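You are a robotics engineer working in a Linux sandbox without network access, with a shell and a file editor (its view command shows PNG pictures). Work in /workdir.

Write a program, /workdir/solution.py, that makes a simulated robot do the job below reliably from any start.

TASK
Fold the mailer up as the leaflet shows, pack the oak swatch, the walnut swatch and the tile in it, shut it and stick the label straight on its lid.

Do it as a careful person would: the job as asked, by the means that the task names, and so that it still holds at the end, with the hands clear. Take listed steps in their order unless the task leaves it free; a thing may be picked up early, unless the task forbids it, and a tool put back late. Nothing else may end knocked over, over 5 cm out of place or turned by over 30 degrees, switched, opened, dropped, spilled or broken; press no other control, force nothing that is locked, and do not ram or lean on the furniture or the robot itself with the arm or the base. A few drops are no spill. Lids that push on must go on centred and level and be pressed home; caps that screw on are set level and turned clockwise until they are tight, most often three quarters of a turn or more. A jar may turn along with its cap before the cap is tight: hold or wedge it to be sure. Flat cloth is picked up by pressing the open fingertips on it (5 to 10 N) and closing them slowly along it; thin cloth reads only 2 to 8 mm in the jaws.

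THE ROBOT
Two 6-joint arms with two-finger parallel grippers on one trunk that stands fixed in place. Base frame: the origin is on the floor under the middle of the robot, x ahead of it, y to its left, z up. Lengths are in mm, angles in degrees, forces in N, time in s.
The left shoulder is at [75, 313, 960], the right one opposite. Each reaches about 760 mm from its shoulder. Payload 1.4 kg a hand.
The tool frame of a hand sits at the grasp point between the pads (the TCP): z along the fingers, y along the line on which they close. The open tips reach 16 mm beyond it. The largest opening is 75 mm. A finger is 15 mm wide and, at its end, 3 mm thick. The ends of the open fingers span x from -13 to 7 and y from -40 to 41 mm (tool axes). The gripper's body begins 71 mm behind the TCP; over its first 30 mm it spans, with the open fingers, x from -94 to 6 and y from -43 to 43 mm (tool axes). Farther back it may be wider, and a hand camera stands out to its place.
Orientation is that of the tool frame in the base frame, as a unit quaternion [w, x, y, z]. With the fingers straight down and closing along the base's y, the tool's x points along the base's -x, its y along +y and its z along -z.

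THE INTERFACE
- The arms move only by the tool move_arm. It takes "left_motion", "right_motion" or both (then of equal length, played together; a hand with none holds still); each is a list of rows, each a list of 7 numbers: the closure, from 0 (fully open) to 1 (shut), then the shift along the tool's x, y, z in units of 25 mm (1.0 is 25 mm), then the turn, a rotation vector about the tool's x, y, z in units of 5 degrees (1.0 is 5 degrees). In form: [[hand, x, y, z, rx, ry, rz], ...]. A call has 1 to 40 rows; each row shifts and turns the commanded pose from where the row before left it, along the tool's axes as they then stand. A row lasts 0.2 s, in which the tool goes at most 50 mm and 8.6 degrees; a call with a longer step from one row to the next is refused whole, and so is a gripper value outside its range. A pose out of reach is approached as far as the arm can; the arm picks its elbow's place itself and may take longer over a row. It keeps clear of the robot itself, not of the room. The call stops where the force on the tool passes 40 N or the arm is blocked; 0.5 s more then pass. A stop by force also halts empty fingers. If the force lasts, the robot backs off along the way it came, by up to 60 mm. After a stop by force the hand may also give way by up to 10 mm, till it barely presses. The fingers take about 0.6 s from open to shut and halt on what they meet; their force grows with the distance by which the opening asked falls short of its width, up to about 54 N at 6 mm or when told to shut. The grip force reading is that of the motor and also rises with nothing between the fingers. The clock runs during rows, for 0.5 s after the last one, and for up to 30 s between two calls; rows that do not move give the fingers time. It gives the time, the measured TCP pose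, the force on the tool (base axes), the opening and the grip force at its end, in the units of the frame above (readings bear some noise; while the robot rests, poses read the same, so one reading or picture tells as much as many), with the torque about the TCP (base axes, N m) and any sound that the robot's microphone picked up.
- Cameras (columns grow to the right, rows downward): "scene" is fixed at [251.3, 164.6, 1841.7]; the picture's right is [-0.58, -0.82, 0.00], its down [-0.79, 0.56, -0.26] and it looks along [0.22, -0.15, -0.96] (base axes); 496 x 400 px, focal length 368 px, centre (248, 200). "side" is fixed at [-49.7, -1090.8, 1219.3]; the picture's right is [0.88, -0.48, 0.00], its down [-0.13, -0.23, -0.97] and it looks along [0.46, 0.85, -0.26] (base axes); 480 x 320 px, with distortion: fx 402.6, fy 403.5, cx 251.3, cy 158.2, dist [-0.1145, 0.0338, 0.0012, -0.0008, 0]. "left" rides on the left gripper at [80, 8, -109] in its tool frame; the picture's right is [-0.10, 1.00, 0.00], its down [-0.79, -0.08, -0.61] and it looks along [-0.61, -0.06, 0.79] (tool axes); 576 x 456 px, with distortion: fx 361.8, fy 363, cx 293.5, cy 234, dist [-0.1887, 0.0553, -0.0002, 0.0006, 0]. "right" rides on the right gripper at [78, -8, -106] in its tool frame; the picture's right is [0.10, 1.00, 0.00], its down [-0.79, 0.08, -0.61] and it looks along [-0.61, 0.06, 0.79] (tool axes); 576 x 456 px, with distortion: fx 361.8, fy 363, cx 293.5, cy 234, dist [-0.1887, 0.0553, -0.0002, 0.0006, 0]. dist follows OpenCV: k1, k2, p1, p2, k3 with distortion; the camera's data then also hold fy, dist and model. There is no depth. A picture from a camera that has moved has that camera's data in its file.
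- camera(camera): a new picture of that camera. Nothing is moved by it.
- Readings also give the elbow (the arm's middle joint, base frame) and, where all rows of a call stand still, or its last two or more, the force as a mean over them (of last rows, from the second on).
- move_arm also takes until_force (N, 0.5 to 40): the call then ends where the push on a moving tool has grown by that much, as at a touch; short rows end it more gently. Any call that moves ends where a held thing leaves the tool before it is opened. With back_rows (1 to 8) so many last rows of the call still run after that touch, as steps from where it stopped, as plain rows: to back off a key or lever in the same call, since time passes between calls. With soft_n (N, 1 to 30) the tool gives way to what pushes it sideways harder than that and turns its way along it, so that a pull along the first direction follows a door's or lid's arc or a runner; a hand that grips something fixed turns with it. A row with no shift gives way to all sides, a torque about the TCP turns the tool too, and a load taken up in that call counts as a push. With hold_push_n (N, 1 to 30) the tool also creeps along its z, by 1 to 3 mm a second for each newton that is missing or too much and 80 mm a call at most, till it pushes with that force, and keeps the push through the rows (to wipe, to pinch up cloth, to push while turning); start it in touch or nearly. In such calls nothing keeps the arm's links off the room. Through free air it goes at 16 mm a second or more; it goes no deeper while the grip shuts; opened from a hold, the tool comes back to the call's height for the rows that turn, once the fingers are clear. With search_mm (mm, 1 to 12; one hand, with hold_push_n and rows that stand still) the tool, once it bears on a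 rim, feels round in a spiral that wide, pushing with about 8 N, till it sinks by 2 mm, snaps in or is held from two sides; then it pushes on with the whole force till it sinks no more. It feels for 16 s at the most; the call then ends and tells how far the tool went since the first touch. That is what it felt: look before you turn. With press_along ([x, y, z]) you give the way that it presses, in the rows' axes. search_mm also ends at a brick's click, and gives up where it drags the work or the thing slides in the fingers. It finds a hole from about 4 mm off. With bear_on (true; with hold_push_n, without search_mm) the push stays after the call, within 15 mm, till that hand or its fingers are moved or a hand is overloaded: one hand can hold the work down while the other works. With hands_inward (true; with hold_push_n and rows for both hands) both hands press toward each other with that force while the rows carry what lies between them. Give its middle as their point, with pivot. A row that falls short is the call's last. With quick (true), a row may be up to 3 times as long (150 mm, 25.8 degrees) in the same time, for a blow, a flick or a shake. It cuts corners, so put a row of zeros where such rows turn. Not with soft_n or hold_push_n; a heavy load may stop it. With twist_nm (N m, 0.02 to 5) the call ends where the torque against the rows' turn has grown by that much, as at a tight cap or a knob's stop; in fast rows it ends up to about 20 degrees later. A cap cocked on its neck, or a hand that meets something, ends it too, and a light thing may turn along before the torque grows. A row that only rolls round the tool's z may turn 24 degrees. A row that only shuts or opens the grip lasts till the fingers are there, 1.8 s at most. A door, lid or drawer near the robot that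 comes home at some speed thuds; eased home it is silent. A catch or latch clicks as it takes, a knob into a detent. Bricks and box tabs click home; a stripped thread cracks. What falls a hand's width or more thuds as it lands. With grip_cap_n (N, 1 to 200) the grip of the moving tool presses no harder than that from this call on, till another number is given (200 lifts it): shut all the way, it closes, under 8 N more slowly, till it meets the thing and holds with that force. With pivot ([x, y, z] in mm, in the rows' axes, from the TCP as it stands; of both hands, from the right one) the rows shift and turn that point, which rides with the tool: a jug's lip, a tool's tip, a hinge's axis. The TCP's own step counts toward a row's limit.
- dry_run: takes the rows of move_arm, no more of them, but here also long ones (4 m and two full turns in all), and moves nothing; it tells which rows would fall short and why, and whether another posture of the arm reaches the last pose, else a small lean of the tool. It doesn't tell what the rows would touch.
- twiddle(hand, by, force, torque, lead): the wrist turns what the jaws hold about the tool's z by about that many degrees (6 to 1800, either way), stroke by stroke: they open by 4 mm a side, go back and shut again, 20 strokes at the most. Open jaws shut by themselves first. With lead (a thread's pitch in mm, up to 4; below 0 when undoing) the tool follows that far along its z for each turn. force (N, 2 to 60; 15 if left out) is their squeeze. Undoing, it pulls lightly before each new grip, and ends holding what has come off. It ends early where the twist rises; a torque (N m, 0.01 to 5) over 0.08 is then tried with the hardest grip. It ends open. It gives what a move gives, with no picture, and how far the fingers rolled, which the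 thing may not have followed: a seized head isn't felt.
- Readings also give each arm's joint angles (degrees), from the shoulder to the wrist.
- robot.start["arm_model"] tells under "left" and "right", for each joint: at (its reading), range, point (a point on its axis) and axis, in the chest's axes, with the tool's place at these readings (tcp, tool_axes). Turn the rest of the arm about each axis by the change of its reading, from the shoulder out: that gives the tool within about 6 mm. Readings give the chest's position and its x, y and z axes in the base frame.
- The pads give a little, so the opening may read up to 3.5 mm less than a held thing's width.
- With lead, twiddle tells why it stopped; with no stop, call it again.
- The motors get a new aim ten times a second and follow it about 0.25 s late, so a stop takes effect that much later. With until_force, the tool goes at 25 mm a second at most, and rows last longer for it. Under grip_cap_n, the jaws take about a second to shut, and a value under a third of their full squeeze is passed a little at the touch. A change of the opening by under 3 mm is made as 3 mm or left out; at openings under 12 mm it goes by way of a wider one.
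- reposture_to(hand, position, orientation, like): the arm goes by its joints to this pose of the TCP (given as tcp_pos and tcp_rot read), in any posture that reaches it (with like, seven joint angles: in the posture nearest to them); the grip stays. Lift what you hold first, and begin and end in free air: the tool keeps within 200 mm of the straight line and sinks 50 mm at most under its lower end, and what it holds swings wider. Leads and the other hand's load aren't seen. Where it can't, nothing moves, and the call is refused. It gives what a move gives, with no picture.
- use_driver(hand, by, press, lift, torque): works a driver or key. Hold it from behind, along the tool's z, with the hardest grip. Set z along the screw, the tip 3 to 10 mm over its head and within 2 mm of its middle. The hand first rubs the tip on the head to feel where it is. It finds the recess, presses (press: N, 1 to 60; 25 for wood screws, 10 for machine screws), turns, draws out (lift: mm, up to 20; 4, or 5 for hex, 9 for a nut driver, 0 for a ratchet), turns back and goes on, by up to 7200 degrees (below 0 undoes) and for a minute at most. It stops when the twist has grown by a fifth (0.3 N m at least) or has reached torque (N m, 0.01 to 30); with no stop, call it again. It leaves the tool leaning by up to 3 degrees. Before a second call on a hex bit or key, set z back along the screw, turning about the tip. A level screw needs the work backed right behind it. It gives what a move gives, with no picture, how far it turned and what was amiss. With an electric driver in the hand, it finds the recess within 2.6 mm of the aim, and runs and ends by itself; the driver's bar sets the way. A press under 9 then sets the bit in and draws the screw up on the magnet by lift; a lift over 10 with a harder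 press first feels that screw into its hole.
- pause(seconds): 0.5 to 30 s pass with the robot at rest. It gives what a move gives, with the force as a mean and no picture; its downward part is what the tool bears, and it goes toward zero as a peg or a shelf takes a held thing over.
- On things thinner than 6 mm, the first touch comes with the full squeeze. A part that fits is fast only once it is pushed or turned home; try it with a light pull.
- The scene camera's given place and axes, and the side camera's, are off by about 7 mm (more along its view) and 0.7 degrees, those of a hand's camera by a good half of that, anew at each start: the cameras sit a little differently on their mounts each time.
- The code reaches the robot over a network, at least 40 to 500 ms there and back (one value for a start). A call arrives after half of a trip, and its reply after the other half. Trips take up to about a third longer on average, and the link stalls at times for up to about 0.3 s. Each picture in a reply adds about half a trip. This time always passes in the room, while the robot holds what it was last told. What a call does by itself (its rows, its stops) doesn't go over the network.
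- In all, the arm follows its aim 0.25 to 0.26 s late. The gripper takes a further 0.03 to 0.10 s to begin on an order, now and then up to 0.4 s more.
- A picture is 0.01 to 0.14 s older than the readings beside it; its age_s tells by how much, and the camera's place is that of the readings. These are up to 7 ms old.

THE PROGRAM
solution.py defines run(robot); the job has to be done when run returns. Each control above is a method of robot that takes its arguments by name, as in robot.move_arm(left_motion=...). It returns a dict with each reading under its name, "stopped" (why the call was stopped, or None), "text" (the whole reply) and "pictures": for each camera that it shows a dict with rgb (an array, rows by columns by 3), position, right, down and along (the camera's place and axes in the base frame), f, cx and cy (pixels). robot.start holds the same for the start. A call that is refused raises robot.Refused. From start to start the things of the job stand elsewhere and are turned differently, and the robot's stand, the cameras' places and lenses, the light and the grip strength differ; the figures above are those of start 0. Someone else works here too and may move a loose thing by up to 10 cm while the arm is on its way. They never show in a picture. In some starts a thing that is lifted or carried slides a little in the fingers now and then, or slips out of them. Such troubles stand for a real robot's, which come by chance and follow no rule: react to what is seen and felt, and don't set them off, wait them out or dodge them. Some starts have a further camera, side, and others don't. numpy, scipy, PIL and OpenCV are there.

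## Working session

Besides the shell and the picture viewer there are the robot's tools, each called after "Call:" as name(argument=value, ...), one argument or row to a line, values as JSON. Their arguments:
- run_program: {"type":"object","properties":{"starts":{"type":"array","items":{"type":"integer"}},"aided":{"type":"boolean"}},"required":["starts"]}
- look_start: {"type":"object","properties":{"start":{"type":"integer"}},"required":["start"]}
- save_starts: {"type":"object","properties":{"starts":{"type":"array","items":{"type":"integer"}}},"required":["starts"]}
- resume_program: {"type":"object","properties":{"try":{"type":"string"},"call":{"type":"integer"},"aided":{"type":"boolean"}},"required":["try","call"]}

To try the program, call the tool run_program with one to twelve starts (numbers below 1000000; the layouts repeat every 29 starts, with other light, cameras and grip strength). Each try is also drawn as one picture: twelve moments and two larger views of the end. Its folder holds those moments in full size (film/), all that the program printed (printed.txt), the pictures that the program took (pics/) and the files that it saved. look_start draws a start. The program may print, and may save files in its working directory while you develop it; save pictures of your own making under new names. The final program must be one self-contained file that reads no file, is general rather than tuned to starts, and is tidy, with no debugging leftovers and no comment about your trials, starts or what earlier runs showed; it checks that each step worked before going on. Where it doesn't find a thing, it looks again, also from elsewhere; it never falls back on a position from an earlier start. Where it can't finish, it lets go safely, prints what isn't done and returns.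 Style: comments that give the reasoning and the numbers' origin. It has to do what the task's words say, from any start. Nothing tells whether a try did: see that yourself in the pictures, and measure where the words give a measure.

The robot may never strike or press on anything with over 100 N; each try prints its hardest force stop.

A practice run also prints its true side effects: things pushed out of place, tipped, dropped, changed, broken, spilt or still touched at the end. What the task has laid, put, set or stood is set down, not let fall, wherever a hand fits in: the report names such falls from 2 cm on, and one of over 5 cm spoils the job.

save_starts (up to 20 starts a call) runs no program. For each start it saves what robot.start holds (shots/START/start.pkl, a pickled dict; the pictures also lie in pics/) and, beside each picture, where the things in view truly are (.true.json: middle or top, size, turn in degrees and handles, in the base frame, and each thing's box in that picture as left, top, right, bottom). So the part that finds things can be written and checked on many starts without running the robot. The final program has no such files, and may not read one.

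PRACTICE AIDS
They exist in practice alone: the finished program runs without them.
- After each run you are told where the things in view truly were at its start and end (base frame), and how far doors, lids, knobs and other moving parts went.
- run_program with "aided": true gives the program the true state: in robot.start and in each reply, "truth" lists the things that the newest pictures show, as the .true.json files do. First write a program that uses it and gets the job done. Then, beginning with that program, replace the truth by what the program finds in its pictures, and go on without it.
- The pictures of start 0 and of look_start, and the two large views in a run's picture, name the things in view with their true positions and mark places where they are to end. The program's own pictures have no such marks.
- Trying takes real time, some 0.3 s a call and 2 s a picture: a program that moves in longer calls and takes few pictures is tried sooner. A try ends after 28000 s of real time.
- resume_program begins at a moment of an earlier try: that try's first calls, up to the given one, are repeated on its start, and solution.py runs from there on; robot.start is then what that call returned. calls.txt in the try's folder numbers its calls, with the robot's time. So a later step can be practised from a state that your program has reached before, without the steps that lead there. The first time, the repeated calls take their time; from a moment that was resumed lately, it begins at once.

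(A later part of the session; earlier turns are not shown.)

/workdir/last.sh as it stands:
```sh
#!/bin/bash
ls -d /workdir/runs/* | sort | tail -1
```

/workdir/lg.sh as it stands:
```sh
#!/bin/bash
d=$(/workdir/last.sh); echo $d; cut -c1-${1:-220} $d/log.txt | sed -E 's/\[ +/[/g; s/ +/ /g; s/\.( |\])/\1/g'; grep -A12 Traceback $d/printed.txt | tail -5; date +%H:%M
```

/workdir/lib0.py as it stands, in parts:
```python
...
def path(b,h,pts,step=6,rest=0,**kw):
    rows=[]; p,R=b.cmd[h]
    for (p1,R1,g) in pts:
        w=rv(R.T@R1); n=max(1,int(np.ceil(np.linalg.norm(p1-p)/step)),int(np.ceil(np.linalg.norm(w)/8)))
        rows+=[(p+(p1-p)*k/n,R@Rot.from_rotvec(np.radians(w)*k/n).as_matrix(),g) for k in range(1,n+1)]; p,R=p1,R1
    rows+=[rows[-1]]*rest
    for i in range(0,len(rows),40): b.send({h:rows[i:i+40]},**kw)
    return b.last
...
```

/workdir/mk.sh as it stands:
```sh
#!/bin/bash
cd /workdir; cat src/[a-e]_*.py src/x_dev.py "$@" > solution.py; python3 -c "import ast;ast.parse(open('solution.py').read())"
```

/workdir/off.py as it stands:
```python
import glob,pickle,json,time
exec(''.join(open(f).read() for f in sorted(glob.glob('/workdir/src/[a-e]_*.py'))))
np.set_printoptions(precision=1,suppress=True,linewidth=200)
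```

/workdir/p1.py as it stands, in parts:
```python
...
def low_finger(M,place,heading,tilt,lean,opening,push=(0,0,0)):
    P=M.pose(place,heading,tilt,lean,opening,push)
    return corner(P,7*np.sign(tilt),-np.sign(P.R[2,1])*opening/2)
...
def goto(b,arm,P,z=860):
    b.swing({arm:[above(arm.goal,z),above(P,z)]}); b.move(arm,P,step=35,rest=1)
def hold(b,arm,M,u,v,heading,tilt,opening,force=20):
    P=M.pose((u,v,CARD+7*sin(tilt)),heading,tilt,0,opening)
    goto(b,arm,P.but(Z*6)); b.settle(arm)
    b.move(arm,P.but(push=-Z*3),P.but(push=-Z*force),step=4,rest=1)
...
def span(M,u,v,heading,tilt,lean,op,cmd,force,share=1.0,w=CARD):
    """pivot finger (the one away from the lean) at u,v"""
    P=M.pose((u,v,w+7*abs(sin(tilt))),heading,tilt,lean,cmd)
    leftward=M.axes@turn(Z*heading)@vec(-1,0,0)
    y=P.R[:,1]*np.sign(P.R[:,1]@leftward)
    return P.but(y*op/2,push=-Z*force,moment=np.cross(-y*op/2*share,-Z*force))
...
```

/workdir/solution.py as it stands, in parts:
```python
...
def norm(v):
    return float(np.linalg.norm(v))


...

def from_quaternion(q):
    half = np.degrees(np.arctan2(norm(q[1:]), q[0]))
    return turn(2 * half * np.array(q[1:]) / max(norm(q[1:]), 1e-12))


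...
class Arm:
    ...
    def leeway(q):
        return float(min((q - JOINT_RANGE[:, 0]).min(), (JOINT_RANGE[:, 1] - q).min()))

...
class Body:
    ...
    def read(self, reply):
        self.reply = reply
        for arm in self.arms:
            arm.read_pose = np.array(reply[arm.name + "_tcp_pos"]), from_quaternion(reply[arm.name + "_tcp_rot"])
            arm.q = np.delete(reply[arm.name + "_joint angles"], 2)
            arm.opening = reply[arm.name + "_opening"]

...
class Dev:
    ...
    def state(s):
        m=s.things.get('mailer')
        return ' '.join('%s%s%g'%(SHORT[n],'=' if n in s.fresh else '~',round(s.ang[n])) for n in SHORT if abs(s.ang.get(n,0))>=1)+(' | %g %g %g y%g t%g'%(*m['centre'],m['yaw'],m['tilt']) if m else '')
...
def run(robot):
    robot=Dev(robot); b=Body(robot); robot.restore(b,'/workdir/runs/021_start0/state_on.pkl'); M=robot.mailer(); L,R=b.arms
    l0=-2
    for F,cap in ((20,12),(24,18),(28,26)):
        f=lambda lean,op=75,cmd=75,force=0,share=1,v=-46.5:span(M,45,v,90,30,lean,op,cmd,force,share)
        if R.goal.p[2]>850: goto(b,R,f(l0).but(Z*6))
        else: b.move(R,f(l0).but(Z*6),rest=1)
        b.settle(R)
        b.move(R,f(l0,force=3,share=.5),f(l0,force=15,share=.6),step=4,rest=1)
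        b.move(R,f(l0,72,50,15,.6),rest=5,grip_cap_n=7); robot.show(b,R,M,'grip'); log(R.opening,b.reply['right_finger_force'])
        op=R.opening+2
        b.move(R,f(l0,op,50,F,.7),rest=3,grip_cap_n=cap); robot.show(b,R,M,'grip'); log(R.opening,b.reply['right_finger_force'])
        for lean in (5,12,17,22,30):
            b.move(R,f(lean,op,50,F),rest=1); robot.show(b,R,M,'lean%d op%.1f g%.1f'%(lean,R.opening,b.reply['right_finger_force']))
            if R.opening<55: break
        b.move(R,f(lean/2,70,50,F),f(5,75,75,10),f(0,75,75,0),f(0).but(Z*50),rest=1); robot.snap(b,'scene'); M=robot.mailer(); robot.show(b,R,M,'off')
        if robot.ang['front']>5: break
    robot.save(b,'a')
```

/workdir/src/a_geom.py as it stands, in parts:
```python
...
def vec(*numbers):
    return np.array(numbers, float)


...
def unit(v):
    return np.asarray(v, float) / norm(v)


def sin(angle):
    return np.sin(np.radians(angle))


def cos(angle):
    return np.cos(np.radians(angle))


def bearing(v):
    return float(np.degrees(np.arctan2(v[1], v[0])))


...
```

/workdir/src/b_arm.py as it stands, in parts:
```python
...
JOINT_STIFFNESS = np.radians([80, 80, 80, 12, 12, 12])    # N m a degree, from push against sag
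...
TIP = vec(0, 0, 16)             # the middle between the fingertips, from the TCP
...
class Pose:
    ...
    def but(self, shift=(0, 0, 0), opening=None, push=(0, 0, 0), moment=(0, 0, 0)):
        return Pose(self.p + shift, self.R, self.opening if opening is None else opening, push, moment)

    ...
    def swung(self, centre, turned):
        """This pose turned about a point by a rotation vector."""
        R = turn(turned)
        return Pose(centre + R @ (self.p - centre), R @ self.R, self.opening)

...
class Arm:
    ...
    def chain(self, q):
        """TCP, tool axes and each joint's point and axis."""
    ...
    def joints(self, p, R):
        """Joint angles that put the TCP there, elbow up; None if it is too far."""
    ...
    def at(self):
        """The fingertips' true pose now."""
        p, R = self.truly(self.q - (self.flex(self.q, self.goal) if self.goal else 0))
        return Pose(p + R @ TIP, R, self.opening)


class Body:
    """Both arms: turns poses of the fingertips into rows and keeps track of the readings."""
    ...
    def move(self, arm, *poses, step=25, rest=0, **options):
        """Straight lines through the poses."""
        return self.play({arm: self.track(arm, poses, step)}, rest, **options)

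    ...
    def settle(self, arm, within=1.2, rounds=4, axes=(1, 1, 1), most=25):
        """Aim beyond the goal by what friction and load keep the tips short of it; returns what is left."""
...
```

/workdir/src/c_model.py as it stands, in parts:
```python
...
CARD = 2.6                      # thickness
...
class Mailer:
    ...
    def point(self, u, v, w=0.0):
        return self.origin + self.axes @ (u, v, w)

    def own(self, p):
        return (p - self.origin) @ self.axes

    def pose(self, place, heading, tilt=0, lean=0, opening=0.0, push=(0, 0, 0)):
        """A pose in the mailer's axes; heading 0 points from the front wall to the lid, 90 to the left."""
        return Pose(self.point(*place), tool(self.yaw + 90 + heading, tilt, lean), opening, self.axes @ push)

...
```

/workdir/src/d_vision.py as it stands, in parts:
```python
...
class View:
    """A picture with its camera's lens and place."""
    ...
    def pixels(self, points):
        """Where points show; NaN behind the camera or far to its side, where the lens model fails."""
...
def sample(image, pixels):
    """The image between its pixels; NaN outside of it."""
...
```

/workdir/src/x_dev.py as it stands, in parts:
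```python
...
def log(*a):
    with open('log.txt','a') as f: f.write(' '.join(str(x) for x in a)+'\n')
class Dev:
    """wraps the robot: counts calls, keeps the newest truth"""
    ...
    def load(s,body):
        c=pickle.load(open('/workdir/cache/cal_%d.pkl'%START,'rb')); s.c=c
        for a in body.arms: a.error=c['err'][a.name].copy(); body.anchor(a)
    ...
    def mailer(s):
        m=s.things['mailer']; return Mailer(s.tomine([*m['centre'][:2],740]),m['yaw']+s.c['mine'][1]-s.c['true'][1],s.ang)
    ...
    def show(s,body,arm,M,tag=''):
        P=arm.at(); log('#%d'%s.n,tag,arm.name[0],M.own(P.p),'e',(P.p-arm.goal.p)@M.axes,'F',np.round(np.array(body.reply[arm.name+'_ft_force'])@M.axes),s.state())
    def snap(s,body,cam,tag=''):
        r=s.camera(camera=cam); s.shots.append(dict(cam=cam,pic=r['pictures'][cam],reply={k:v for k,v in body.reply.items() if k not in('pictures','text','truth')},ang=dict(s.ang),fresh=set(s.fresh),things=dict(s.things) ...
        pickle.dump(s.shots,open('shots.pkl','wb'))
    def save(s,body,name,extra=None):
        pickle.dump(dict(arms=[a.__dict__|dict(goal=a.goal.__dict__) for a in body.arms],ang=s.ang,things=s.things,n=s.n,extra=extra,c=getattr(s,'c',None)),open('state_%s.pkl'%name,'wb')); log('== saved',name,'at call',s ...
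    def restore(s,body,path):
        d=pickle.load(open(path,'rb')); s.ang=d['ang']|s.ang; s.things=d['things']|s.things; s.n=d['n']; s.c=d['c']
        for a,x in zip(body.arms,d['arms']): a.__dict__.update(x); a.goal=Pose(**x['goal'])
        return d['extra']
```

Call:
resume_program(
  try="021_start0",
  call=12,
  aided=true,
)

```text
start 0: the program ran to its end; ended at 39 s after 13 calls; force stops 0; side effects: none; picture: runs/023_start0/film.png
truly, at the start (base frame, mm): mailer middle [438.0, -3.0, 741.0], turned -88.0 degrees; oak swatch middle [640.0, 194.0, 748.0], turned 129.0 degrees; mailer inside top [442.0, -2.0, 743.0], turned -88.0 degrees; walnut swatch middle [683.0, 360.0, 748.0], turned 10.0 degrees; tile middle [446.0, 298.0, 748.0], turned 61.0 degrees; label middle [642.0, -330.0, 815.0], turned -105.0 degrees; mailer front wall middle [350.0, -5.0, 741.0], turned to -0.0 degrees (shut 90.0, open 0.0); mailer right front ear middle [355.0, -120.0, 741.0], turned to -0.0 degrees (shut 90.0, open 0.0); mailer left front ear middle [348.0, 110.0, 741.0], turned to -0.0 degrees (shut 90.0, open 0.0); mailer right outer wall middle [442.0, -127.0, 741.0], turned to -0.0 degrees (shut 90.0, open 0.0); mailer right wall top middle [443.0, -162.0, 741.0], turned to 0.0 degrees (shut 90.0, open 0.0); mailer right inner wall middle [444.0, -197.0, 741.0], turned to 0.0 degrees (shut 90.0, open 0.0); mailer left outer wall middle [434.0, 122.0, 741.0], turned to -0.0 degrees (shut 90.0, open 0.0); mailer back wall middle [526.0, 0.0, 741.0], turned to -0.0 degrees (shut 90.0, open 0.0); mailer right back ear middle [528.0, -115.0, 741.0], turned to 0.0 degrees (shut 90.0, open 0.0); mailer left wall top middle [433.0, 157.0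, 741.0], turned to 0.0 degrees (shut 90.0, open 0.0)
truly, at the end (base frame, mm): mailer middle [479.0, -1.0, 742.0], turned -89.0 degrees; oak swatch middle [640.0, 194.0, 748.0], turned 129.0 degrees; mailer inside top [483.0, -1.0, 743.0], turned -89.0 degrees; walnut swatch middle [683.0, 360.0, 748.0], turned 10.0 degrees; tile middle [446.0, 298.0, 748.0], turned 61.0 degrees; label middle [642.0, -330.0, 815.0], turned -105.0 degrees; mailer front wall middle [391.0, -3.0, 746.0], turned to 9.3 degrees (shut 90.0, open 0.0); mailer right front ear middle [395.0, -118.0, 746.0], turned to 0.2 degrees (shut 90.0, open 0.0); mailer right outer wall middle [482.0, -126.0, 742.0], turned to 0.1 degrees (shut 90.0, open 0.0); mailer right wall top middle [482.0, -161.0, 742.0], turned to -0.0 degrees (shut 90.0, open 0.0); mailer right inner wall middle [483.0, -195.0, 742.0], turned to -0.0 degrees (shut 90.0, open 0.0); mailer left front ear middle [390.0, 112.0, 746.0], turned to 0.0 degrees (shut 90.0, open 0.0); mailer right back ear middle [568.0, -114.0, 742.0], turned to 0.0 degrees (shut 90.0, open 0.0); mailer back wall middle [567.0, 1.0, 742.0], turned to -0.1 degrees (shut 90.0, open 0.0); mailer left outer wall middle [476.0, 124.0, 742.0], turned to 0.1 degrees (shut 90.0, open 0.0); mailer left wall top middle [475.0, 159.0, 742.0], turned to 0.0 degrees (shut 90.0, open 0.0)
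truly, parts that move: mailer front wall turns from 90 (shut) to 0 (open) degrees: -0 at the start, -0 to 25.8 on the way, 9.3 at the end; mailer right front ear turns from 90 (shut) to 0 (open) degrees: -0 at the start, -0 to 0.2 on the way, 0.2 at the end; mailer left front ear turns from 90 (shut) to 0 (open) degrees: -0 at the start, -0 to -0 on the way, 0 at the end; mailer right outer wall turns from 90 (shut) to 0 (open) degrees: -0 at the start, -0 to 0.1 on the way, 0.1 at the end; mailer right wall top turns from 90 (shut) to 0 (open) degrees: 0 at the start, 0 to 0 on the way, -0 at the end; mailer right inner wall turns from 90 (shut) to 0 (open) degrees: 0 at the start, 0 to 0 on the way, -0 at the end; mailer left outer wall turns from 90 (shut) to 0 (open) degrees: -0 at the start, -0 to 0.2 on the way, 0.1 at the end; mailer back wall turns from 90 (shut) to 0 (open) degrees: -0 at the start, -0.1 to -0 on the way, -0.1 at the end
```

```bash
cd /workdir && ./lg.sh
```

```text
/workdir/runs/023_start0
#17 grip r [48.4 -82.9 4.7] e [3.4 -0.4 -0.1] F [-0 -1 17] | 474 -2 742 y-89 t0
67.7 10.7
#18 grip r [47.4 -82.8 5.1] e [2.4 -1.5 0.2] F [1 -3 23] | 474 -2 741 y-89 t0
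67.7 11.0
#19 lean5 op67.4 g9.4 r [48.6 -82.4 9.3] e [3.6 -1.2 0.2] F [2 -5 23] F=7 | 474 -2 741 y-89 t0
#20 lean12 op67.1 g7.6 r [48.3 -82 13.4] e [3.3 -1.4 0 ] F [-0 -3 22] F=15 | 474 -2 741 y-89 t0
#21 lean17 op65.8 g10.3 r [47.4 -80.7 17.5] e [2.4 -0.9 1.2] F [-0 -1 20] F=20 | 474 -2 741 y-89 t0
#22 lean22 op65.5 g8.7 r [47 -80.1 20.4] e [2 -1.3 1.3] F [-0 -3 20] F=26 | 474 -2 741 y-89 t0
#23 lean30 op50.0 g0.1 r [47.2 -79.4 21.1] e [2.2 -2.7 -2.4] F [1 -2 19] F=9 | 475 -3 742 y-89 t0
#25 off r [46.1 -89.5 53.4] e [0.2 -1.5 -2.7] F [0 -1 -3] F=9 | 479 -1 742 y-89 t0
== saved a at call 25 t 38.4
23:55
```

```bash
cd /workdir && cat > e13.py <<'E'

def run(robot):
    robot=Dev(robot); b=Body(robot); robot.restore(b,'/workdir/runs/021_start0/state_on.pkl'); M=robot.mailer(); L,R=b.arms
    l0=-2; F=22; cap=18
    f=lambda lean,op=75,cmd=75,force=0,share=1,v=-46.5:span(M,45,v,90,30,lean,op,cmd,force,share)
    goto(b,R,f(l0).but(Z*6)); b.settle(R)
    b.move(R,f(l0,force=3,share=.5),f(l0,force=15,share=.6),step=4,rest=1)
    def say(t): robot.show(b,R,M,'%s op%.1f g%.1f'%(t,R.opening,b.reply['right_finger_force']))
    for top in (24,30,30,30):
        b.move(R,f(l0,R.opening-3,30,15,.6),rest=5,grip_cap_n=7); say('grip')
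        op=R.opening+1
        b.move(R,f(l0,op,30,F,.7),rest=2,grip_cap_n=cap); 
        b.move(R,f(top/2,op,30,F),rest=0); say('half')
        b.move(R,f(top,op-2,30,F),rest=1); say('top')
        op=min(75,op+5)
        b.move(R,f(top/2,op-5,30,15),f(top/2,op,op,15),f(l0,op,op,15,.6),rest=1); say('back')
    b.move(R,f(l0,op,op,0),f(l0,op,op,0).but(Z*70),rest=1); robot.snap(b,'scene'); robot.show(b,R,M,'off')
    robot.save(b,'a')
E
./mk.sh p1.py e13.py
```

```text
(no output)
```

Call:
resume_program(
  try="021_start0",
  call=12,
  aided=true,
)

```text
start 0: the program ran to its end; ended at 62 s after 26 calls; force stops 0; side effects: none; picture: runs/024_start0/film.png
truly, at the start (base frame, mm): mailer middle [438.0, -3.0, 741.0], turned -88.0 degrees; oak swatch middle [640.0, 194.0, 748.0], turned 129.0 degrees; mailer inside top [442.0, -2.0, 743.0], turned -88.0 degrees; walnut swatch middle [683.0, 360.0, 748.0], turned 10.0 degrees; tile middle [446.0, 298.0, 748.0], turned 61.0 degrees; label middle [642.0, -330.0, 815.0], turned -105.0 degrees; mailer front wall middle [350.0, -5.0, 741.0], turned to -0.0 degrees (shut 90.0, open 0.0); mailer right front ear middle [355.0, -120.0, 741.0], turned to -0.0 degrees (shut 90.0, open 0.0); mailer left front ear middle [348.0, 110.0, 741.0], turned to -0.0 degrees (shut 90.0, open 0.0); mailer right outer wall middle [442.0, -127.0, 741.0], turned to -0.0 degrees (shut 90.0, open 0.0); mailer right wall top middle [443.0, -162.0, 741.0], turned to 0.0 degrees (shut 90.0, open 0.0); mailer right inner wall middle [444.0, -197.0, 741.0], turned to 0.0 degrees (shut 90.0, open 0.0); mailer left outer wall middle [434.0, 122.0, 741.0], turned to -0.0 degrees (shut 90.0, open 0.0); mailer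 back wall middle [526.0, 0.0, 741.0], turned to -0.0 degrees (shut 90.0, open 0.0); mailer right back ear middle [528.0, -115.0, 741.0], turned to 0.0 degrees (shut 90.0, open 0.0); mailer left wall top middle [433.0, 157.0, 741.0], turned to 0.0 degrees (shut 90.0, open 0.0)
truly, at the end (base frame, mm): mailer middle [473.0, -2.0, 742.0], turned -89.0 degrees; oak swatch middle [640.0, 194.0, 748.0], turned 129.0 degrees; mailer inside top [477.0, -2.0, 743.0], turned -89.0 degrees; walnut swatch middle [683.0, 360.0, 748.0], turned 10.0 degrees; tile middle [446.0, 298.0, 748.0], turned 61.0 degrees; label middle [642.0, -330.0, 815.0], turned -105.0 degrees; mailer front wall middle [387.0, -4.0, 750.0], turned to 16.4 degrees (shut 90.0, open 0.0); mailer right front ear middle [390.0, -119.0, 750.0], turned to 0.2 degrees (shut 90.0, open 0.0); mailer right outer wall middle [475.0, -127.0, 742.0], turned to 0.2 degrees (shut 90.0, open 0.0); mailer right wall top middle [476.0, -162.0, 742.0], turned to -0.0 degrees (shut 90.0, open 0.0); mailer right inner wall middle [476.0, -196.0, 742.0], turned to -0.0 degrees (shut 90.0, open 0.0); mailer left front ear middle [386.0, 111.0, 750.0], turned to 0.0 degrees (shut 90.0, open 0.0); mailer back wall middle [561.0, -1.0, 742.0], turned to -0.1 degrees (shut 90.0, open 0.0); mailer right back ear middle [562.0, -116.0, 742.0], turned to 0.0 degrees (shut 90.0, open 0.0); mailer left outer wall middle [471.0, 123.0, 742.0], turned to 0.1 degrees (shut 90.0, open 0.0); mailer left wall top middle [471.0, 158.0, 742.0], turned to -0.0 degrees (shut 90.0, open 0.0)
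truly, parts that move: mailer front wall turns from 90 (shut) to 0 (open) degrees: -0 at the start, -0 to 44.9 on the way, 16.4 at the end; mailer right front ear turns from 90 (shut) to 0 (open) degrees: -0 at the start, -0 to 0.2 on the way, 0.2 at the end; mailer left front ear turns from 90 (shut) to 0 (open) degrees: -0 at the start, -0 to -0 on the way, 0 at the end; mailer right outer wall turns from 90 (shut) to 0 (open) degrees: -0 at the start, -0 to 0.2 on the way, 0.2 at the end; mailer right wall top turns from 90 (shut) to 0 (open) degrees: 0 at the start, 0 to 0 on the way, -0 at the end; mailer right inner wall turns from 90 (shut) to 0 (open) degrees: 0 at the start, 0 to 0 on the way, -0 at the end; mailer left outer wall turns from 90 (shut) to 0 (open) degrees: -0 at the start, -0 to 0.2 on the way, 0.1 at the end; mailer back wall turns from 90 (shut) to 0 (open) degrees: -0 at the start, -0.3 to -0 on the way, -0.1 at the end
```

```bash
cd /workdir && ./lg.sh
```

```text
/workdir/runs/024_start0
#17 grip op67.3 g9.3 r [47.2 -83.2 4.7] e [2.2 -1 -0.1] F [1 -2 18] | 474 -2 742 y-89 t0
#19 half op66.2 g14.6 r [47.8 -81.8 14.1] e [2.8 -1.9 0.9] F [1 -3 24] F=15 | 474 -2 741 y-89 t0
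#20 top op62.1 g8.7 r [48 -81.4 21.5] e [3 -4.6 1.9] F [-3 -3 21] F=28 | 474 -2 741 y-89 t0
#21 back op72.9 g0.0 r [48.6 -93 6.3] e [3.6 -9.8 1.5] F [2 -4 21] F=6 | 474 -2 742 y-89 t0
#22 grip op59.0 g10.4 r [48.6 -87.6 5.2] e [3.6 -6.1 0.3] F [1 -2 18] F=6 | 473 -2 742 y-89 t0
#24 half op58.9 g15.4 r [48 -85.8 16.3] e [3 -10.3 2.4] F [1 -4 25] F=22 | 473 -2 742 y-89 t0
#25 top op58.9 g15.3 r [47.5 -83 24.9] e [2.5 -11.4 4.3] F [0 -3 23] F=38 | 473 -2 741 y-89 t0
#26 back op64.3 g0.0 r [47.4 -90.4 6.6] e [2.4 -11.4 1.7] F [2 -2 20] F=10 | 473 -2 742 y-89 t0
#27 grip op59.0 g4.5 r [47.6 -87.6 6.3] e [2.6 -10.4 1.3] F [2 -3 19] F=10 | 473 -2 742 y-89 t0
#29 half op58.9 g14.8 r [47.9 -85.4 16.7] e [2.9 -9.9 2.9] F [1 -4 25] F=26 | 473 -2 742 y-89 t0
#30 top op58.4 g15.4 r [47.6 -82.9 25 ] e [2.6 -11.3 4.4] F [-0 -2 23] F=41 | 473 -2 741 y-89 t0
#31 back op65.0 g0.1 r [44 -89.6 6.4] e [-1 -10.6 1.5] F [1 -2 20] F=14 | 473 -2 742 y-89 t0
#32 grip op58.9 g6.2 r [45 -87.1 6.2] e [0 -9.6 1.2] F [1 -3 18] F=14 | 473 -2 742 y-89 t0
#34 half op57.9 g15.5 r [44.1 -85.4 16.8] e [-0.9 -9.9 3 ] F [1 -3 25] F=30 | 473 -2 742 y-89 t0
#35 top op57.9 g15.4 r [44.2 -82.5 25.3] e [-0.8 -10.9 4.8] F [0 -3 23] F=45 | 473 -2 741 y-89 t0
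#36 back op64.5 g0.0 r [44.9 -88.4 6.9] e [-0.1 -9.5 1.9] F [2 -2 18] F=16 | 473 -2 742 y-89 t0
#38 off r [43.3 -80.3 72.9] e [-1.7 -1.4 -2.1] F [0 2 -0] F=16 | 473 -2 742 y-89 t0
== saved a at call 38 t 61.6
23:59
```

```bash
cd /workdir && cat > e14.py <<'E'

def force(arm):
    q=arm.joints(*arm.aim); tq=(q-arm.q)*JOINT_STIFFNESS*1000
    p,R,pts,ax=arm.chain(arm.q); J=np.cross(ax,p+R@TIP-pts)
    w=1/np.array([4,4,4,1,1,1.])
    return np.linalg.lstsq(J*w[:,None],tq*w,rcond=None)[0]
def run(robot):
    robot=Dev(robot); b=Body(robot); robot.restore(b,'/workdir/runs/024_start0/state_a.pkl'); M=robot.mailer(); L,R=b.arms
    b.move(R,R.goal.but(M.axes@vec(20,-45,20),45))
    hold(b,L,M,-55,15,0,10,60,28); robot.show(b,L,M,'hold')
    f=lambda v,z,lean,pv=0,pz=0:low_finger(M,(60,v,z),90,30,lean,45,(0,pv,pz))
    b.move(R,f(-130,25,-30),f(-128,3,-30),rest=1); b.settle(R); robot.show(b,R,M,'pre')
    b.move(R,f(-104,3,-30),step=6,rest=1); b.settle(R); robot.show(b,R,M,'under')
    def g(a,F):
        lean=np.interp(a,[0,50,100],[-30,-30,-3])
        return f(-56.5-46*cos(a)-1.3*sin(a),1.3+46*sin(a)-1.3*cos(a),lean,F*sin(a),F*cos(a))
    for a in (20,40,60,80,100,115,130):
        b.move(R,g(a,3+a/25),step=6,rest=1); robot.show(b,R,M,'a%d'%a); b.settle(R,rounds=3,within=2); robot.show(b,R,M,'   f%s'%(force(R)@M.axes))
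    robot.snap(b,'scene'); robot.save(b,'b')
    R.trim*=0
    b.move(R,g(100,2),g(75,0),g(60,0),step=6,rest=3); robot.snap(b,'scene'); robot.show(b,R,M,'off')
    robot.pause(seconds=20); robot.snap(b,'scene'); robot.show(b,R,M,'20 s later')
    robot.save(b,'c')
E
./mk.sh p1.py e14.py
```

```text
(no output)
```

Call:
resume_program(
  try="024_start0",
  call=38,
  aided=true,
)

```text
start 0: the program ran to its end; ended at 130 s after 41 calls; force stops 0; side effects: fs box is still touched; picture: runs/025_start0/film.png
truly, at the start (base frame, mm): mailer middle [438.0, -3.0, 741.0], turned -88.0 degrees; oak swatch middle [640.0, 194.0, 748.0], turned 129.0 degrees; mailer inside top [442.0, -2.0, 743.0], turned -88.0 degrees; walnut swatch middle [683.0, 360.0, 748.0], turned 10.0 degrees; tile middle [446.0, 298.0, 748.0], turned 61.0 degrees; label middle [642.0, -330.0, 815.0], turned -105.0 degrees; mailer front wall middle [350.0, -5.0, 741.0], turned to -0.0 degrees (shut 90.0, open 0.0); mailer right front ear middle [355.0, -120.0, 741.0], turned to -0.0 degrees (shut 90.0, open 0.0); mailer left front ear middle [348.0, 110.0, 741.0], turned to -0.0 degrees (shut 90.0, open 0.0); mailer right outer wall middle [442.0, -127.0, 741.0], turned to -0.0 degrees (shut 90.0, open 0.0); mailer right wall top middle [443.0, -162.0, 741.0], turned to 0.0 degrees (shut 90.0, open 0.0); mailer right inner wall middle [444.0, -197.0, 741.0], turned to 0.0 degrees (shut 90.0, open 0.0); mailer left outer wall middle [434.0, 122.0, 741.0], turned to -0.0 degrees (shut 90.0, open 0.0); mailer back wall middle [526.0, 0.0, 741.0], turned to -0.0 degrees (shut 90.0, open 0.0); mailer right back ear middle [528.0, -115.0, 741.0], turned to 0.0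 degrees (shut 90.0, open 0.0); mailer left wall top middle [433.0, 157.0, 741.0], turned to 0.0 degrees (shut 90.0, open 0.0)
truly, at the end (base frame, mm): mailer middle [474.0, -2.0, 741.0], turned -89.0 degrees; oak swatch middle [640.0, 194.0, 748.0], turned 129.0 degrees; mailer inside top [478.0, -2.0, 743.0], turned -89.0 degrees; walnut swatch middle [683.0, 360.0, 748.0], turned 10.0 degrees; tile middle [446.0, 298.0, 748.0], turned 61.0 degrees; label middle [642.0, -330.0, 815.0], turned -105.0 degrees; mailer right front ear middle [411.0, -119.0, 770.0], turned to 0.1 degrees (shut 90.0, open 0.0); mailer left outer wall middle [471.0, 123.0, 742.0], turned to 0.1 degrees (shut 90.0, open 0.0); mailer front wall middle [408.0, -4.0, 771.0], turned to 73.0 degrees (shut 90.0, open 0.0); mailer left front ear middle [406.0, 111.0, 770.0], turned to -0.0 degrees (shut 90.0, open 0.0); mailer left back ear middle [558.0, 114.0, 742.0], turned to 0.1 degrees (shut 90.0, open 0.0); mailer back wall middle [562.0, -1.0, 741.0], turned to 0.0 degrees (shut 90.0, open 0.0); mailer left wall top middle [471.0, 157.0, 742.0], turned to -0.0 degrees (shut 90.0, open 0.0); mailer right outer wall middle [476.0, -127.0, 742.0], turned to 0.1 degrees (shut 90.0, open 0.0); mailer right wall top middle [477.0, -162.0, 742.0], turned to -0.0 degrees (shut 90.0, open 0.0); mailer left inner wall middle [470.0, 192.0, 742.0], turned to -0.0 degrees (shut 90.0, open 0.0)
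truly, parts that move: mailer front wall turns from 90 (shut) to 0 (open) degrees: -0 at the start, -0 to 128.3 on the way, 73 at the end; mailer right front ear turns from 90 (shut) to 0 (open) degrees: -0 at the start, -0 to 0.2 on the way, 0.1 at the end; mailer left front ear turns from 90 (shut) to 0 (open) degrees: -0 at the start, -0 to -0 on the way, -0 at the end; mailer right outer wall turns from 90 (shut) to 0 (open) degrees: -0 at the start, -0 to 0.2 on the way, 0.1 at the end; mailer right wall top turns from 90 (shut) to 0 (open) degrees: 0 at the start, 0 to 0 on the way, -0 at the end; mailer right inner wall turns from 90 (shut) to 0 (open) degrees: 0 at the start, 0 to 0 on the way, -0 at the end; mailer left outer wall turns from 90 (shut) to 0 (open) degrees: -0 at the start, -0 to 0.2 on the way, 0.1 at the end; mailer back wall turns from 90 (shut) to 0 (open) degrees: -0 at the start, -0.3 to -0 on the way, 0 at the end
```

```bash
cd /workdir && ./lg.sh
```

```text
/workdir/runs/025_start0
#46 hold l [-56.1 12.5 7.9] e [-1.1 -2.5 4.1] F [-1 -1 29] F=16 | 473 -2 741 y-89 t0
#48 pre r [53.6 -111.4 17.5] e [-0.3 -1.1 0.2] F [0 -1 1] F=16 | 473 -2 741 y-89 t0
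#52 under r [54.1 -87.2 16.5] e [0.1 -0.9 -0.8] F [0 -0 -1] F=18 | 473 -2 741 y-89 t0
#53 a20 r [54.4 -79.1 34.1] e [0.5 3.4 4 ] F [1 -3 -2] F=38 | 473 -2 741 y-89 t0
#56 f[-1.9 3.2 -1.7] r [54.3 -80.7 31.4] e [0.3 1.7 1.3] F [-0 -1 2] F=35 | 473 -2 741 y-89 t0
#57 a40 r [54.3 -75.8 38.2] e [0.4 -1 -5.9] F [-0 -3 -3] F=43 | 473 -2 741 y-89 t0
#60 f[0.5 1.4 3.4] r [55 -76.9 42.5] e [1 -2.1 -1.7] F [0 0 -2] F=45 | 473 -2 741 y-89 t0
#61 a60 r [55.4 -62.9 53.1] e [1.5 -1.2 0.1] F [0 -5 -3] F=62 | 473 -2 741 y-89 t0
#61 f[-0.3 3.2 1.6] r [55.4 -62.9 53.1] e [1.5 -1.2 0.1] F [0 -5 -3] F=62 | 473 -2 741 y-89 t0
#62 a80 r [55.5 -46.3 55.8] e [1.6 -1.5 0.7] F [-0 -5 -1] F=80 | 473 -2 741 y-89 t0
#63 f[-0.9 4.8 -1.2] r [55.3 -45.4 56.2] e [1.3 -0.7 1.1] F [1 -3 0] F=81 | 474 -2 741 y-89 t0
#64 a100 r [54.9 -24.1 53 ] e [1 3.4 1.5] F [1 -5 1] F=104 | 474 -2 741 y-89 t0
#66 f[-0.5 2.6 -2 ] r [53.7 -26.2 51.5] e [-0.3 1.3 0 ] F [1 -2 1] F=104 | 474 -2 741 y-89 t0
#67 a115 r [53.4 -22.3 46.8] e [-0.5 -6.4 -1.4] F [-1 -3 3] F=109 | 474 -2 741 y-89 t0
#70 f[0.1 2.8 -1.8] r [53.8 -19.3 46.3] e [-0.1 -3.3 -1.9] F [-2 -1 1] F=113 | 474 -2 741 y-89 t0
#71 a130 r [53.4 -12 42.2] e [-0.6 -6.4 0.2] F [0 -3 4] F=123 | 474 -2 741 y-89 t0
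#74 f[0.2 2.3 -3.4] r [53.3 -8.7 40.4] e [-0.7 -3 -1.6] F [-1 0 4] F=128 | 474 -2 741 y-89 t0
== saved b at call 75 t 105.9
#77 off r [53.4 -61.7 51.3] e [-0.5 -0.1 -1.7] F [-1 2 -1] F=73 | 474 -2 741 y-89 t0
#79 20 s later r [53.4 -61.7 51.3] e [-0.5 -0.1 -1.7] F [-1 2 -1] F=73 | 474 -2 741 y-89 t0
== saved c at call 79 t 130.2
00:01
```

```bash
cd /workdir && cat > t.py <<'E'
from off import *
from PIL import Image
tiles=[]
for n in range(29):
    d=pickle.load(open(f'shots/{n}/start.pkl','rb')); V=View(d['pictures']['scene'])
    xs,ys=np.meshgrid(np.arange(900,100,-4.),np.arange(700,-700,-4.),indexing='ij')
    im=sample(V.rgb.astype(np.float32),V.pixels(np.stack([xs,ys,740+0*xs],-1)))
    im=np.nan_to_num(im); im=np.clip(im*170/np.percentile(im,95),0,255).astype(np.uint8).copy()
    for x in (200,400,600,800): cv2.line(im,(0,(900-x)//4),(6,(900-x)//4),(255,255,0))
    for y in (-300,300): cv2.circle(im,((700-y)//4,198),3,(255,255,0))
    cv2.putText(im,str(n),(10,14),0,.5,(0,255,0)); tiles.append(im)
tiles.append(0*im)
Image.fromarray(np.vstack([np.hstack(tiles[i:i+5]) for i in range(0,30,5)])).save('v/a.png')
E
python3 t.py
```

```text
(no output)
```

View /workdir/v/a.png

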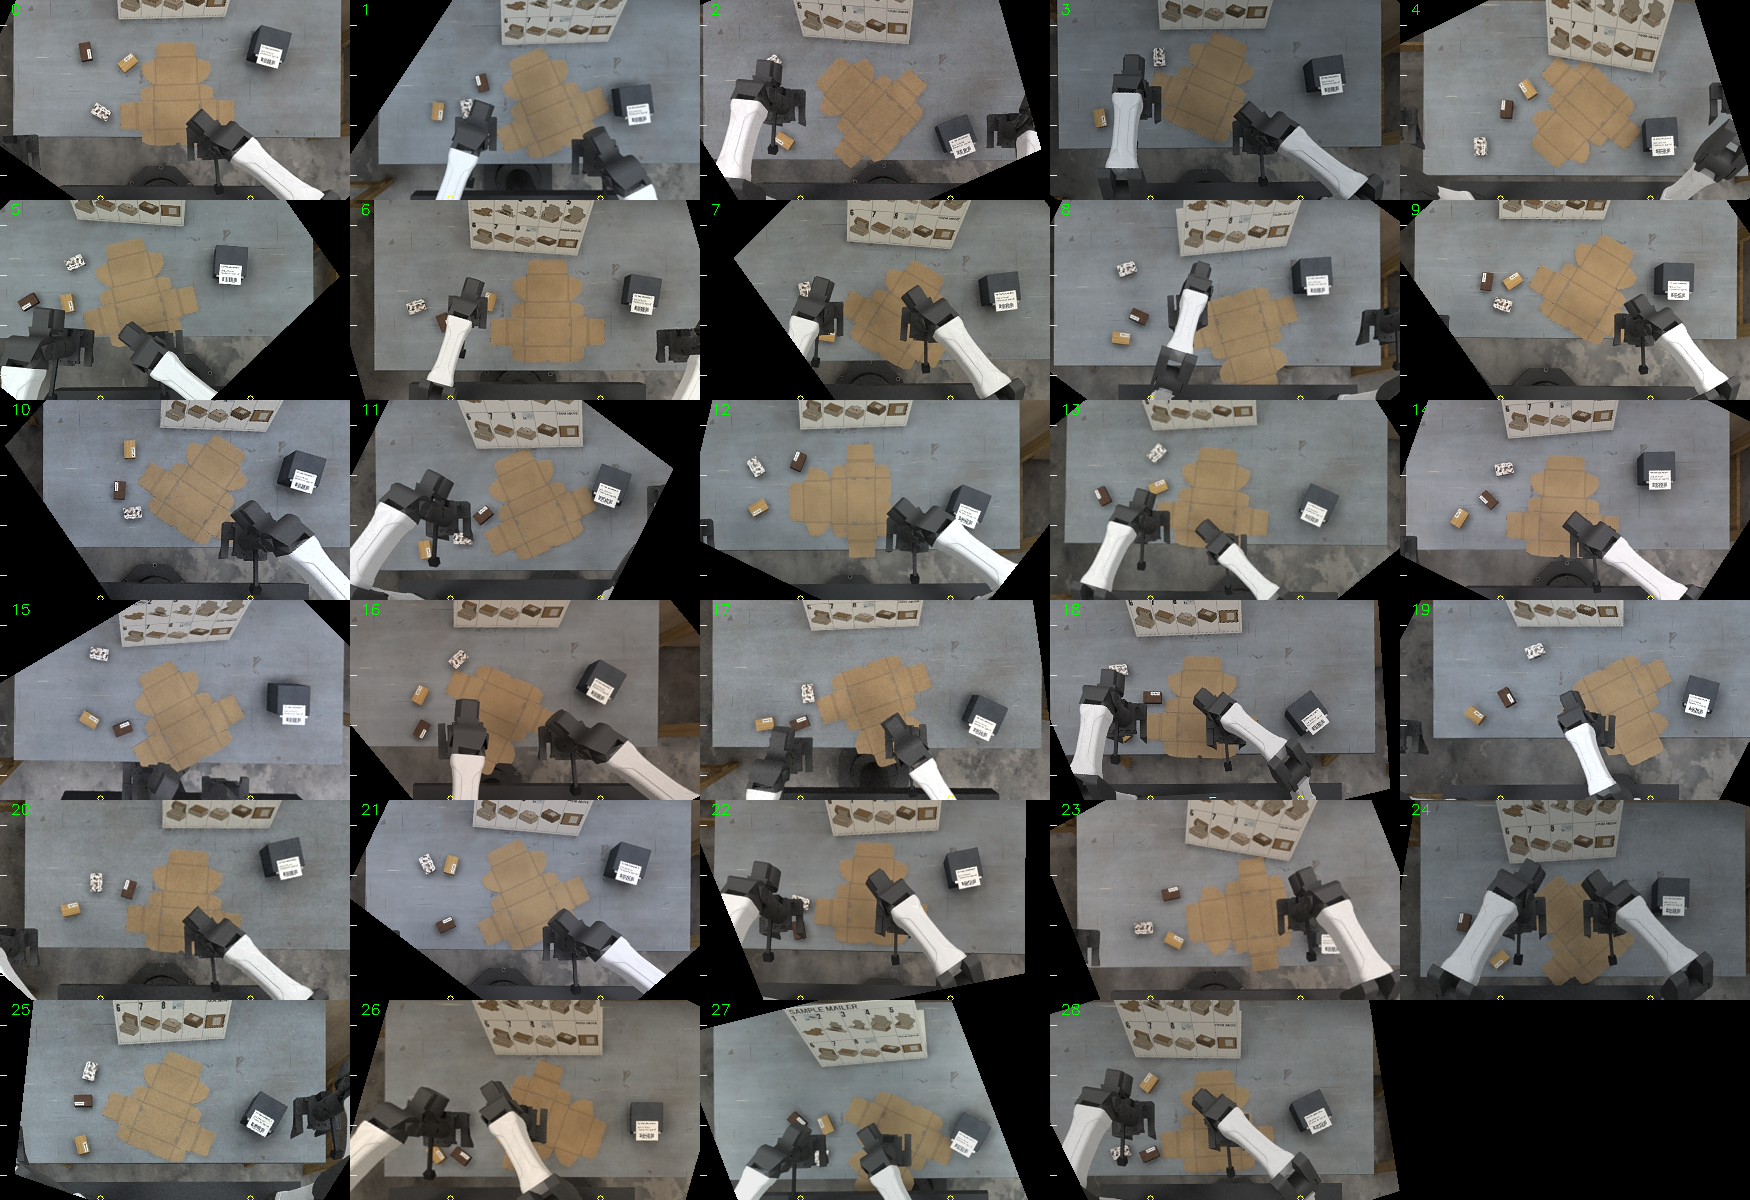

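```bash
cd /workdir && cat > e15.py <<'E'

def run(robot):
    robot=Dev(robot); b=Body(robot); robot.restore(b,'/workdir/runs/021_start0/state_on.pkl'); M=robot.mailer(); L,R=b.arms
    sg=1
    for tilt,op,F,kind in ((0,60,8,'d'),(0,60,16,'d'),(20,60,8,'d'),(20,60,16,'d'),(0,75,12,'r'),(20,75,12,'r'),(20,75,6,'r'),(20,75,12,'o')):
        u0=125 if kind=='o' else 30
        P=M.pose((u0,0,CARD+7*sin(tilt)),70 if kind!='o' else 90,tilt,0,op)
        if R.goal.p[2]>850: goto(b,R,P.but(Z*6))
        else: b.move(R,P.but(Z*6),rest=1)
        b.settle(R); b.move(R,P.but(push=-Z*3),P.but(push=-Z*F),step=4,rest=1)
        A=R.at(); a=M.own(A.p); ha=bearing(A.R[:,1])-M.yaw
        if kind=='d':
            d=-Y*40*sg; G=P.but(d,push=-Z*F+unit(d)*F*.45); b.move(R,P.but(push=G.push),G,step=8,rest=2)
        else:
            G=P.swung(P.p,Z*20*sg).but(push=-Z*F,moment=Z*sg*F*40); b.move(R,G,rest=2)
        B=R.at(); b.move(R,G.but(push=-Z*F)); b.move(R,G.but(),G.but(Z*25),step=6); R.trim*=0
        robot.snap(b,'right'); M2=robot.mailer()
        log(kind,tilt,op,F,'hand',B.p-A.p,'%.1f'%(bearing(B.R[:,1])-bearing(A.R[:,1])),'blank',M2.point(*a)-M.point(*a),M2.yaw-M.yaw); M=M2; sg=-sg
E
./mk.sh p1.py e15.py
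```

```text
(no output)
```

Call:
resume_program(
  try="021_start0",
  call=12,
  aided=true,
)

```text
start 0: the program crashed; ended at 19 s after 0 calls; force stops 0; side effects: none; picture: runs/026_start0/film.png
truly, at the start (base frame, mm): mailer middle [438.0, -3.0, 741.0], turned -88.0 degrees; oak swatch middle [640.0, 194.0, 748.0], turned 129.0 degrees; mailer inside top [442.0, -2.0, 743.0], turned -88.0 degrees; walnut swatch middle [683.0, 360.0, 748.0], turned 10.0 degrees; tile middle [446.0, 298.0, 748.0], turned 61.0 degrees; label middle [642.0, -330.0, 815.0], turned -105.0 degrees; mailer front wall middle [350.0, -5.0, 741.0], turned to -0.0 degrees (shut 90.0, open 0.0); mailer right front ear middle [355.0, -120.0, 741.0], turned to -0.0 degrees (shut 90.0, open 0.0); mailer left front ear middle [348.0, 110.0, 741.0], turned to -0.0 degrees (shut 90.0, open 0.0); mailer right outer wall middle [442.0, -127.0, 741.0], turned to -0.0 degrees (shut 90.0, open 0.0); mailer right wall top middle [443.0, -162.0, 741.0], turned to 0.0 degrees (shut 90.0, open 0.0); mailer right inner wall middle [444.0, -197.0, 741.0], turned to 0.0 degrees (shut 90.0, open 0.0); mailer left outer wall middle [434.0, 122.0, 741.0], turned to -0.0 degrees (shut 90.0, open 0.0); mailer back wall middle [526.0, 0.0, 741.0], turned to -0.0 degrees (shut 90.0, open 0.0); mailer right back ear middle [528.0, -115.0, 741.0], turned to 0.0 degrees (shut 90.0, open 0.0); mailer left wall top middle [433.0, 157.0, 741.0], turned to 0.0 degrees (shut 90.0, open 0.0)
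truly, at the end (base frame, mm): mailer middle [475.0, -2.0, 741.0], turned -89.0 degrees; oak swatch middle [640.0, 194.0, 748.0], turned 129.0 degrees; mailer inside top [479.0, -2.0, 743.0], turned -89.0 degrees; walnut swatch middle [683.0, 360.0, 748.0], turned 10.0 degrees; tile middle [446.0, 298.0, 748.0], turned 61.0 degrees; label middle [642.0, -330.0, 815.0], turned -105.0 degrees; mailer right inner wall middle [479.0, -196.0, 742.0], turned to -0.0 degrees (shut 90.0, open 0.0); mailer left inner wall middle [471.0, 192.0, 742.0], turned to 0.0 degrees (shut 90.0, open 0.0); mailer right front ear middle [390.0, -119.0, 742.0], turned to 0.2 degrees (shut 90.0, open 0.0); mailer right wall top middle [478.0, -162.0, 742.0], turned to -0.0 degrees (shut 90.0, open 0.0); mailer left front ear middle [386.0, 111.0, 742.0], turned to 0.0 degrees (shut 90.0, open 0.0); mailer left wall top middle [472.0, 158.0, 742.0], turned to 0.0 degrees (shut 90.0, open 0.0); mailer right outer wall middle [477.0, -127.0, 742.0], turned to 0.1 degrees (shut 90.0, open 0.0); mailer left outer wall middle [472.0, 123.0, 742.0], turned to 0.2 degrees (shut 90.0, open 0.0); mailer front wall middle [387.0, -4.0, 742.0], turned to 0.1 degrees (shut 90.0, open 0.0); mailer right back ear middle [564.0, -115.0, 742.0], turned to 0.0 degrees (shut 90.0, open 0.0)
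truly, parts that move: mailer front wall turns from 90 (shut) to 0 (open) degrees: -0 at the start, -0 to 0.1 on the way, 0.1 at the end; mailer right front ear turns from 90 (shut) to 0 (open) degrees: -0 at the start, -0 to 0.2 on the way, 0.2 at the end; mailer left front ear turns from 90 (shut) to 0 (open) degrees: -0 at the start, -0 to -0 on the way, 0 at the end; mailer right outer wall turns from 90 (shut) to 0 (open) degrees: -0 at the start, -0 to 0.1 on the way, 0.1 at the end; mailer right wall top turns from 90 (shut) to 0 (open) degrees: 0 at the start, 0 to 0 on the way, -0 at the end; mailer right inner wall turns from 90 (shut) to 0 (open) degrees: 0 at the start, 0 to 0 on the way, -0 at the end; mailer left outer wall turns from 90 (shut) to 0 (open) degrees: -0 at the start, -0 to 0.2 on the way, 0.2 at the end; mailer back wall turns from 90 (shut) to 0 (open) degrees: -0 at the start, -0 to -0 on the way, -0 at the end
Traceback (most recent call last):
  File "solution.py", line 842, in run
    if R.goal.p[2]>850: goto(b,R,P.but(Z*6))
                        ~~~~^^^^^^^^^^^^^^^^
  File "solution.py", line 786, in goto
    b.swing({arm:[above(arm.goal,z),above(P,z)]}); b.move(arm,P,step=35,rest=1)
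    ~~~~~~~^^^^^^^^^^^^^^^^^^^^^^^^^^^^^^^^^^^^^^
  File "solution.py", line 302, in swing
    raise Trouble("the %s hand can't reach %s" % (arm.name, np.round(pose.p)))
<run_path>.Trouble: the right hand can't reach [482. -38. 860.]
```

```bash
cd /workdir && ./lg.sh
```

```text
/workdir/runs/026_start0
  File "solution.py", line 786, in goto
    b.swing({arm:[above(arm.goal,z),above(P,z)]}); b.move(arm,P,step=35,rest=1)
    ~~~~~~~^^^^^^^^^^^^^^^^^^^^^^^^^^^^^^^^^^^^^^
  File "solution.py", line 302, in swing
    raise Trouble("the %s hand can't reach %s" % (arm.name, np.round(pose.p)))
00:06cut: /workdir/runs/026_start0/log.txt: No such file or directory
```

```bash
cd /workdir && cat > mock.py <<'E'
"""offline dry run of solution.py: perfect arms, nothing moves. usage: mock.py [state.pkl|start]"""
import sys,os,pickle,runpy,copy,traceback,numpy as np,json
from scipy.spatial.transform import Rotation as Rot
arg=sys.argv[1] if len(sys.argv)>1 else '0'
n=int(arg) if arg.isdigit() else 0
d='/tmp/mock_start%d'%n; os.makedirs(d,exist_ok=True); os.chdir(d)
if os.path.exists('log.txt'): os.remove('log.txt')
G=runpy.run_path('/workdir/solution.py')
class Refused(Exception): pass
class Robot:
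    Refused=Refused
    def __init__(s):
        s.start=pickle.load(open('/workdir/shots/%d/start.pkl'%(n%29),'rb'))
        if arg.isdigit(): s.start['truth']=json.load(open('/workdir/shots/%d/pics/000_scene.true.json'%(n%29)))['things']
        s.r={k:v for k,v in s.start.items() if k not in('truth',)}; s.arms={k:G['Arm'](k) for k in('left','right')}
        s.pose={k:(np.array(s.r[k+'_tcp_pos']),G['from_quaternion'](s.r[k+'_tcp_rot'])) for k in s.arms}; s.t=0
        if not arg.isdigit():
            for a in pickle.load(open('/workdir/'+arg,'rb'))['arms']: s.pose[a['name']]=a['aim']; s.put(a['name'],a['opening'])
            s.start=dict(s.r)
    def put(s,k,op):
        p,R=s.pose[k]; q=s.arms[k].joints(p,R); s.r[k+'_tcp_pos']=p; s.r[k+'_tcp_rot']=np.roll(Rot.from_matrix(R).as_quat(),1); s.r[k+'_joint angles']=np.insert(q,2,0); s.r[k+'_opening']=op
    def move_arm(s,left_motion=None,right_motion=None,**o):
        for k,m in(('left',left_motion),('right',right_motion)):
            if not m: continue
            p,R=s.pose[k]
            for r in m:
                r=np.array(r); assert np.linalg.norm(r[1:4])*25<=50 and np.linalg.norm(r[4:])*5<=8.6
                p=p+R@r[1:4]*25; R=R@G['turn'](r[4:]*5)
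            s.pose[k]=p,R; s.put(k,75*(1-r[0]))
            if s.arms[k].leeway(np.delete(s.r[k+'_joint angles'],2))<0: print('aim beyond limits',k,np.round(s.r[k+'_joint angles']))
        s.t+=.2*len(left_motion or right_motion)+.7; s.r['t']=s.t
        return dict(s.r,stopped=None)
    def camera(s,camera): return dict(s.r,stopped=None)
    def pause(s,seconds): return dict(s.r,stopped=None)
g=G['run'].__globals__
g['Body'].settle=lambda *a,**k:0
g['Dev'].snap=lambda *a,**k:None
r=Robot()
try: G['run'](r); print('mock ok, t=%.0f'%r.t)
except Exception: print(''.join(traceback.format_exc().splitlines(True)[3:])[-900:]); os.system('tail -2 log.txt')
E
sed -i 's/u0=125 if kind==.o. else 30/u0=125 if kind=="o" else 60/; s/goto(b,R,P.but(Z\*6))/goto(b,R,P.but(Z*6),800)/' e15.py; ./mk.sh p1.py e15.py; python3 mock.py runs/021_start0/state_on.pkl
```

```text
d 0 60 8 hand [ -4.3 -60.6   2. ] -0.8 blank [0. 0. 0.] 0.0
         ~~~~~~~~^^^
  File "/workdir/solution.py", line 847, in run
    d=-Y*40*sg; G=P.but(d,push=-Z*F+unit(d)*F*.45); b.move(R,P.but(push=G.push),G,step=8,rest=2)
                                                    ~~~~~~^^^^^^^^^^^^^^^^^^^^^^^^^^^^^^^^^^^^^^
  File "/workdir/solution.py", line 292, in move
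    return self.play({arm: self.track(arm, poses, step)}, rest, **options)
                           ~~~~~~~~~~^^^^^^^^^^^^^^^^^^
  File "/workdir/solution.py", line 269, in track
    raise Trouble("the %s hand can't reach %s" % (arm.name, np.round(pose.p)))
<run_path>.Trouble: the right hand can't reach [482. -28. 747.]
```

```bash
cd /workdir && sed -i 's/u0=125 if kind=="o" else 60/u0=125 if kind=="o" else 40/; s/(0,60,8,.d.),(0,60,16,.d.),(20,60,8,.d.),(20,60,16,.d.),(0,75,12,.r.),(20,75,12,.r.),(20,75,6,.r.),(20,75,12,.o.)/(10,60,8,"d"),(10,60,16,"d"),(25,60,8,"d"),(25,60,16,"d"),(10,75,12,"r"),(25,75,12,"r"),(25,75,6,"r"),(20,75,12,"o")/; s/,70 if kind/,50 if kind/' e15.py; ./mk.sh p1.py e15.py; python3 mock.py runs/021_start0/state_on.pkl
```

```text
mock ok, t=71
```

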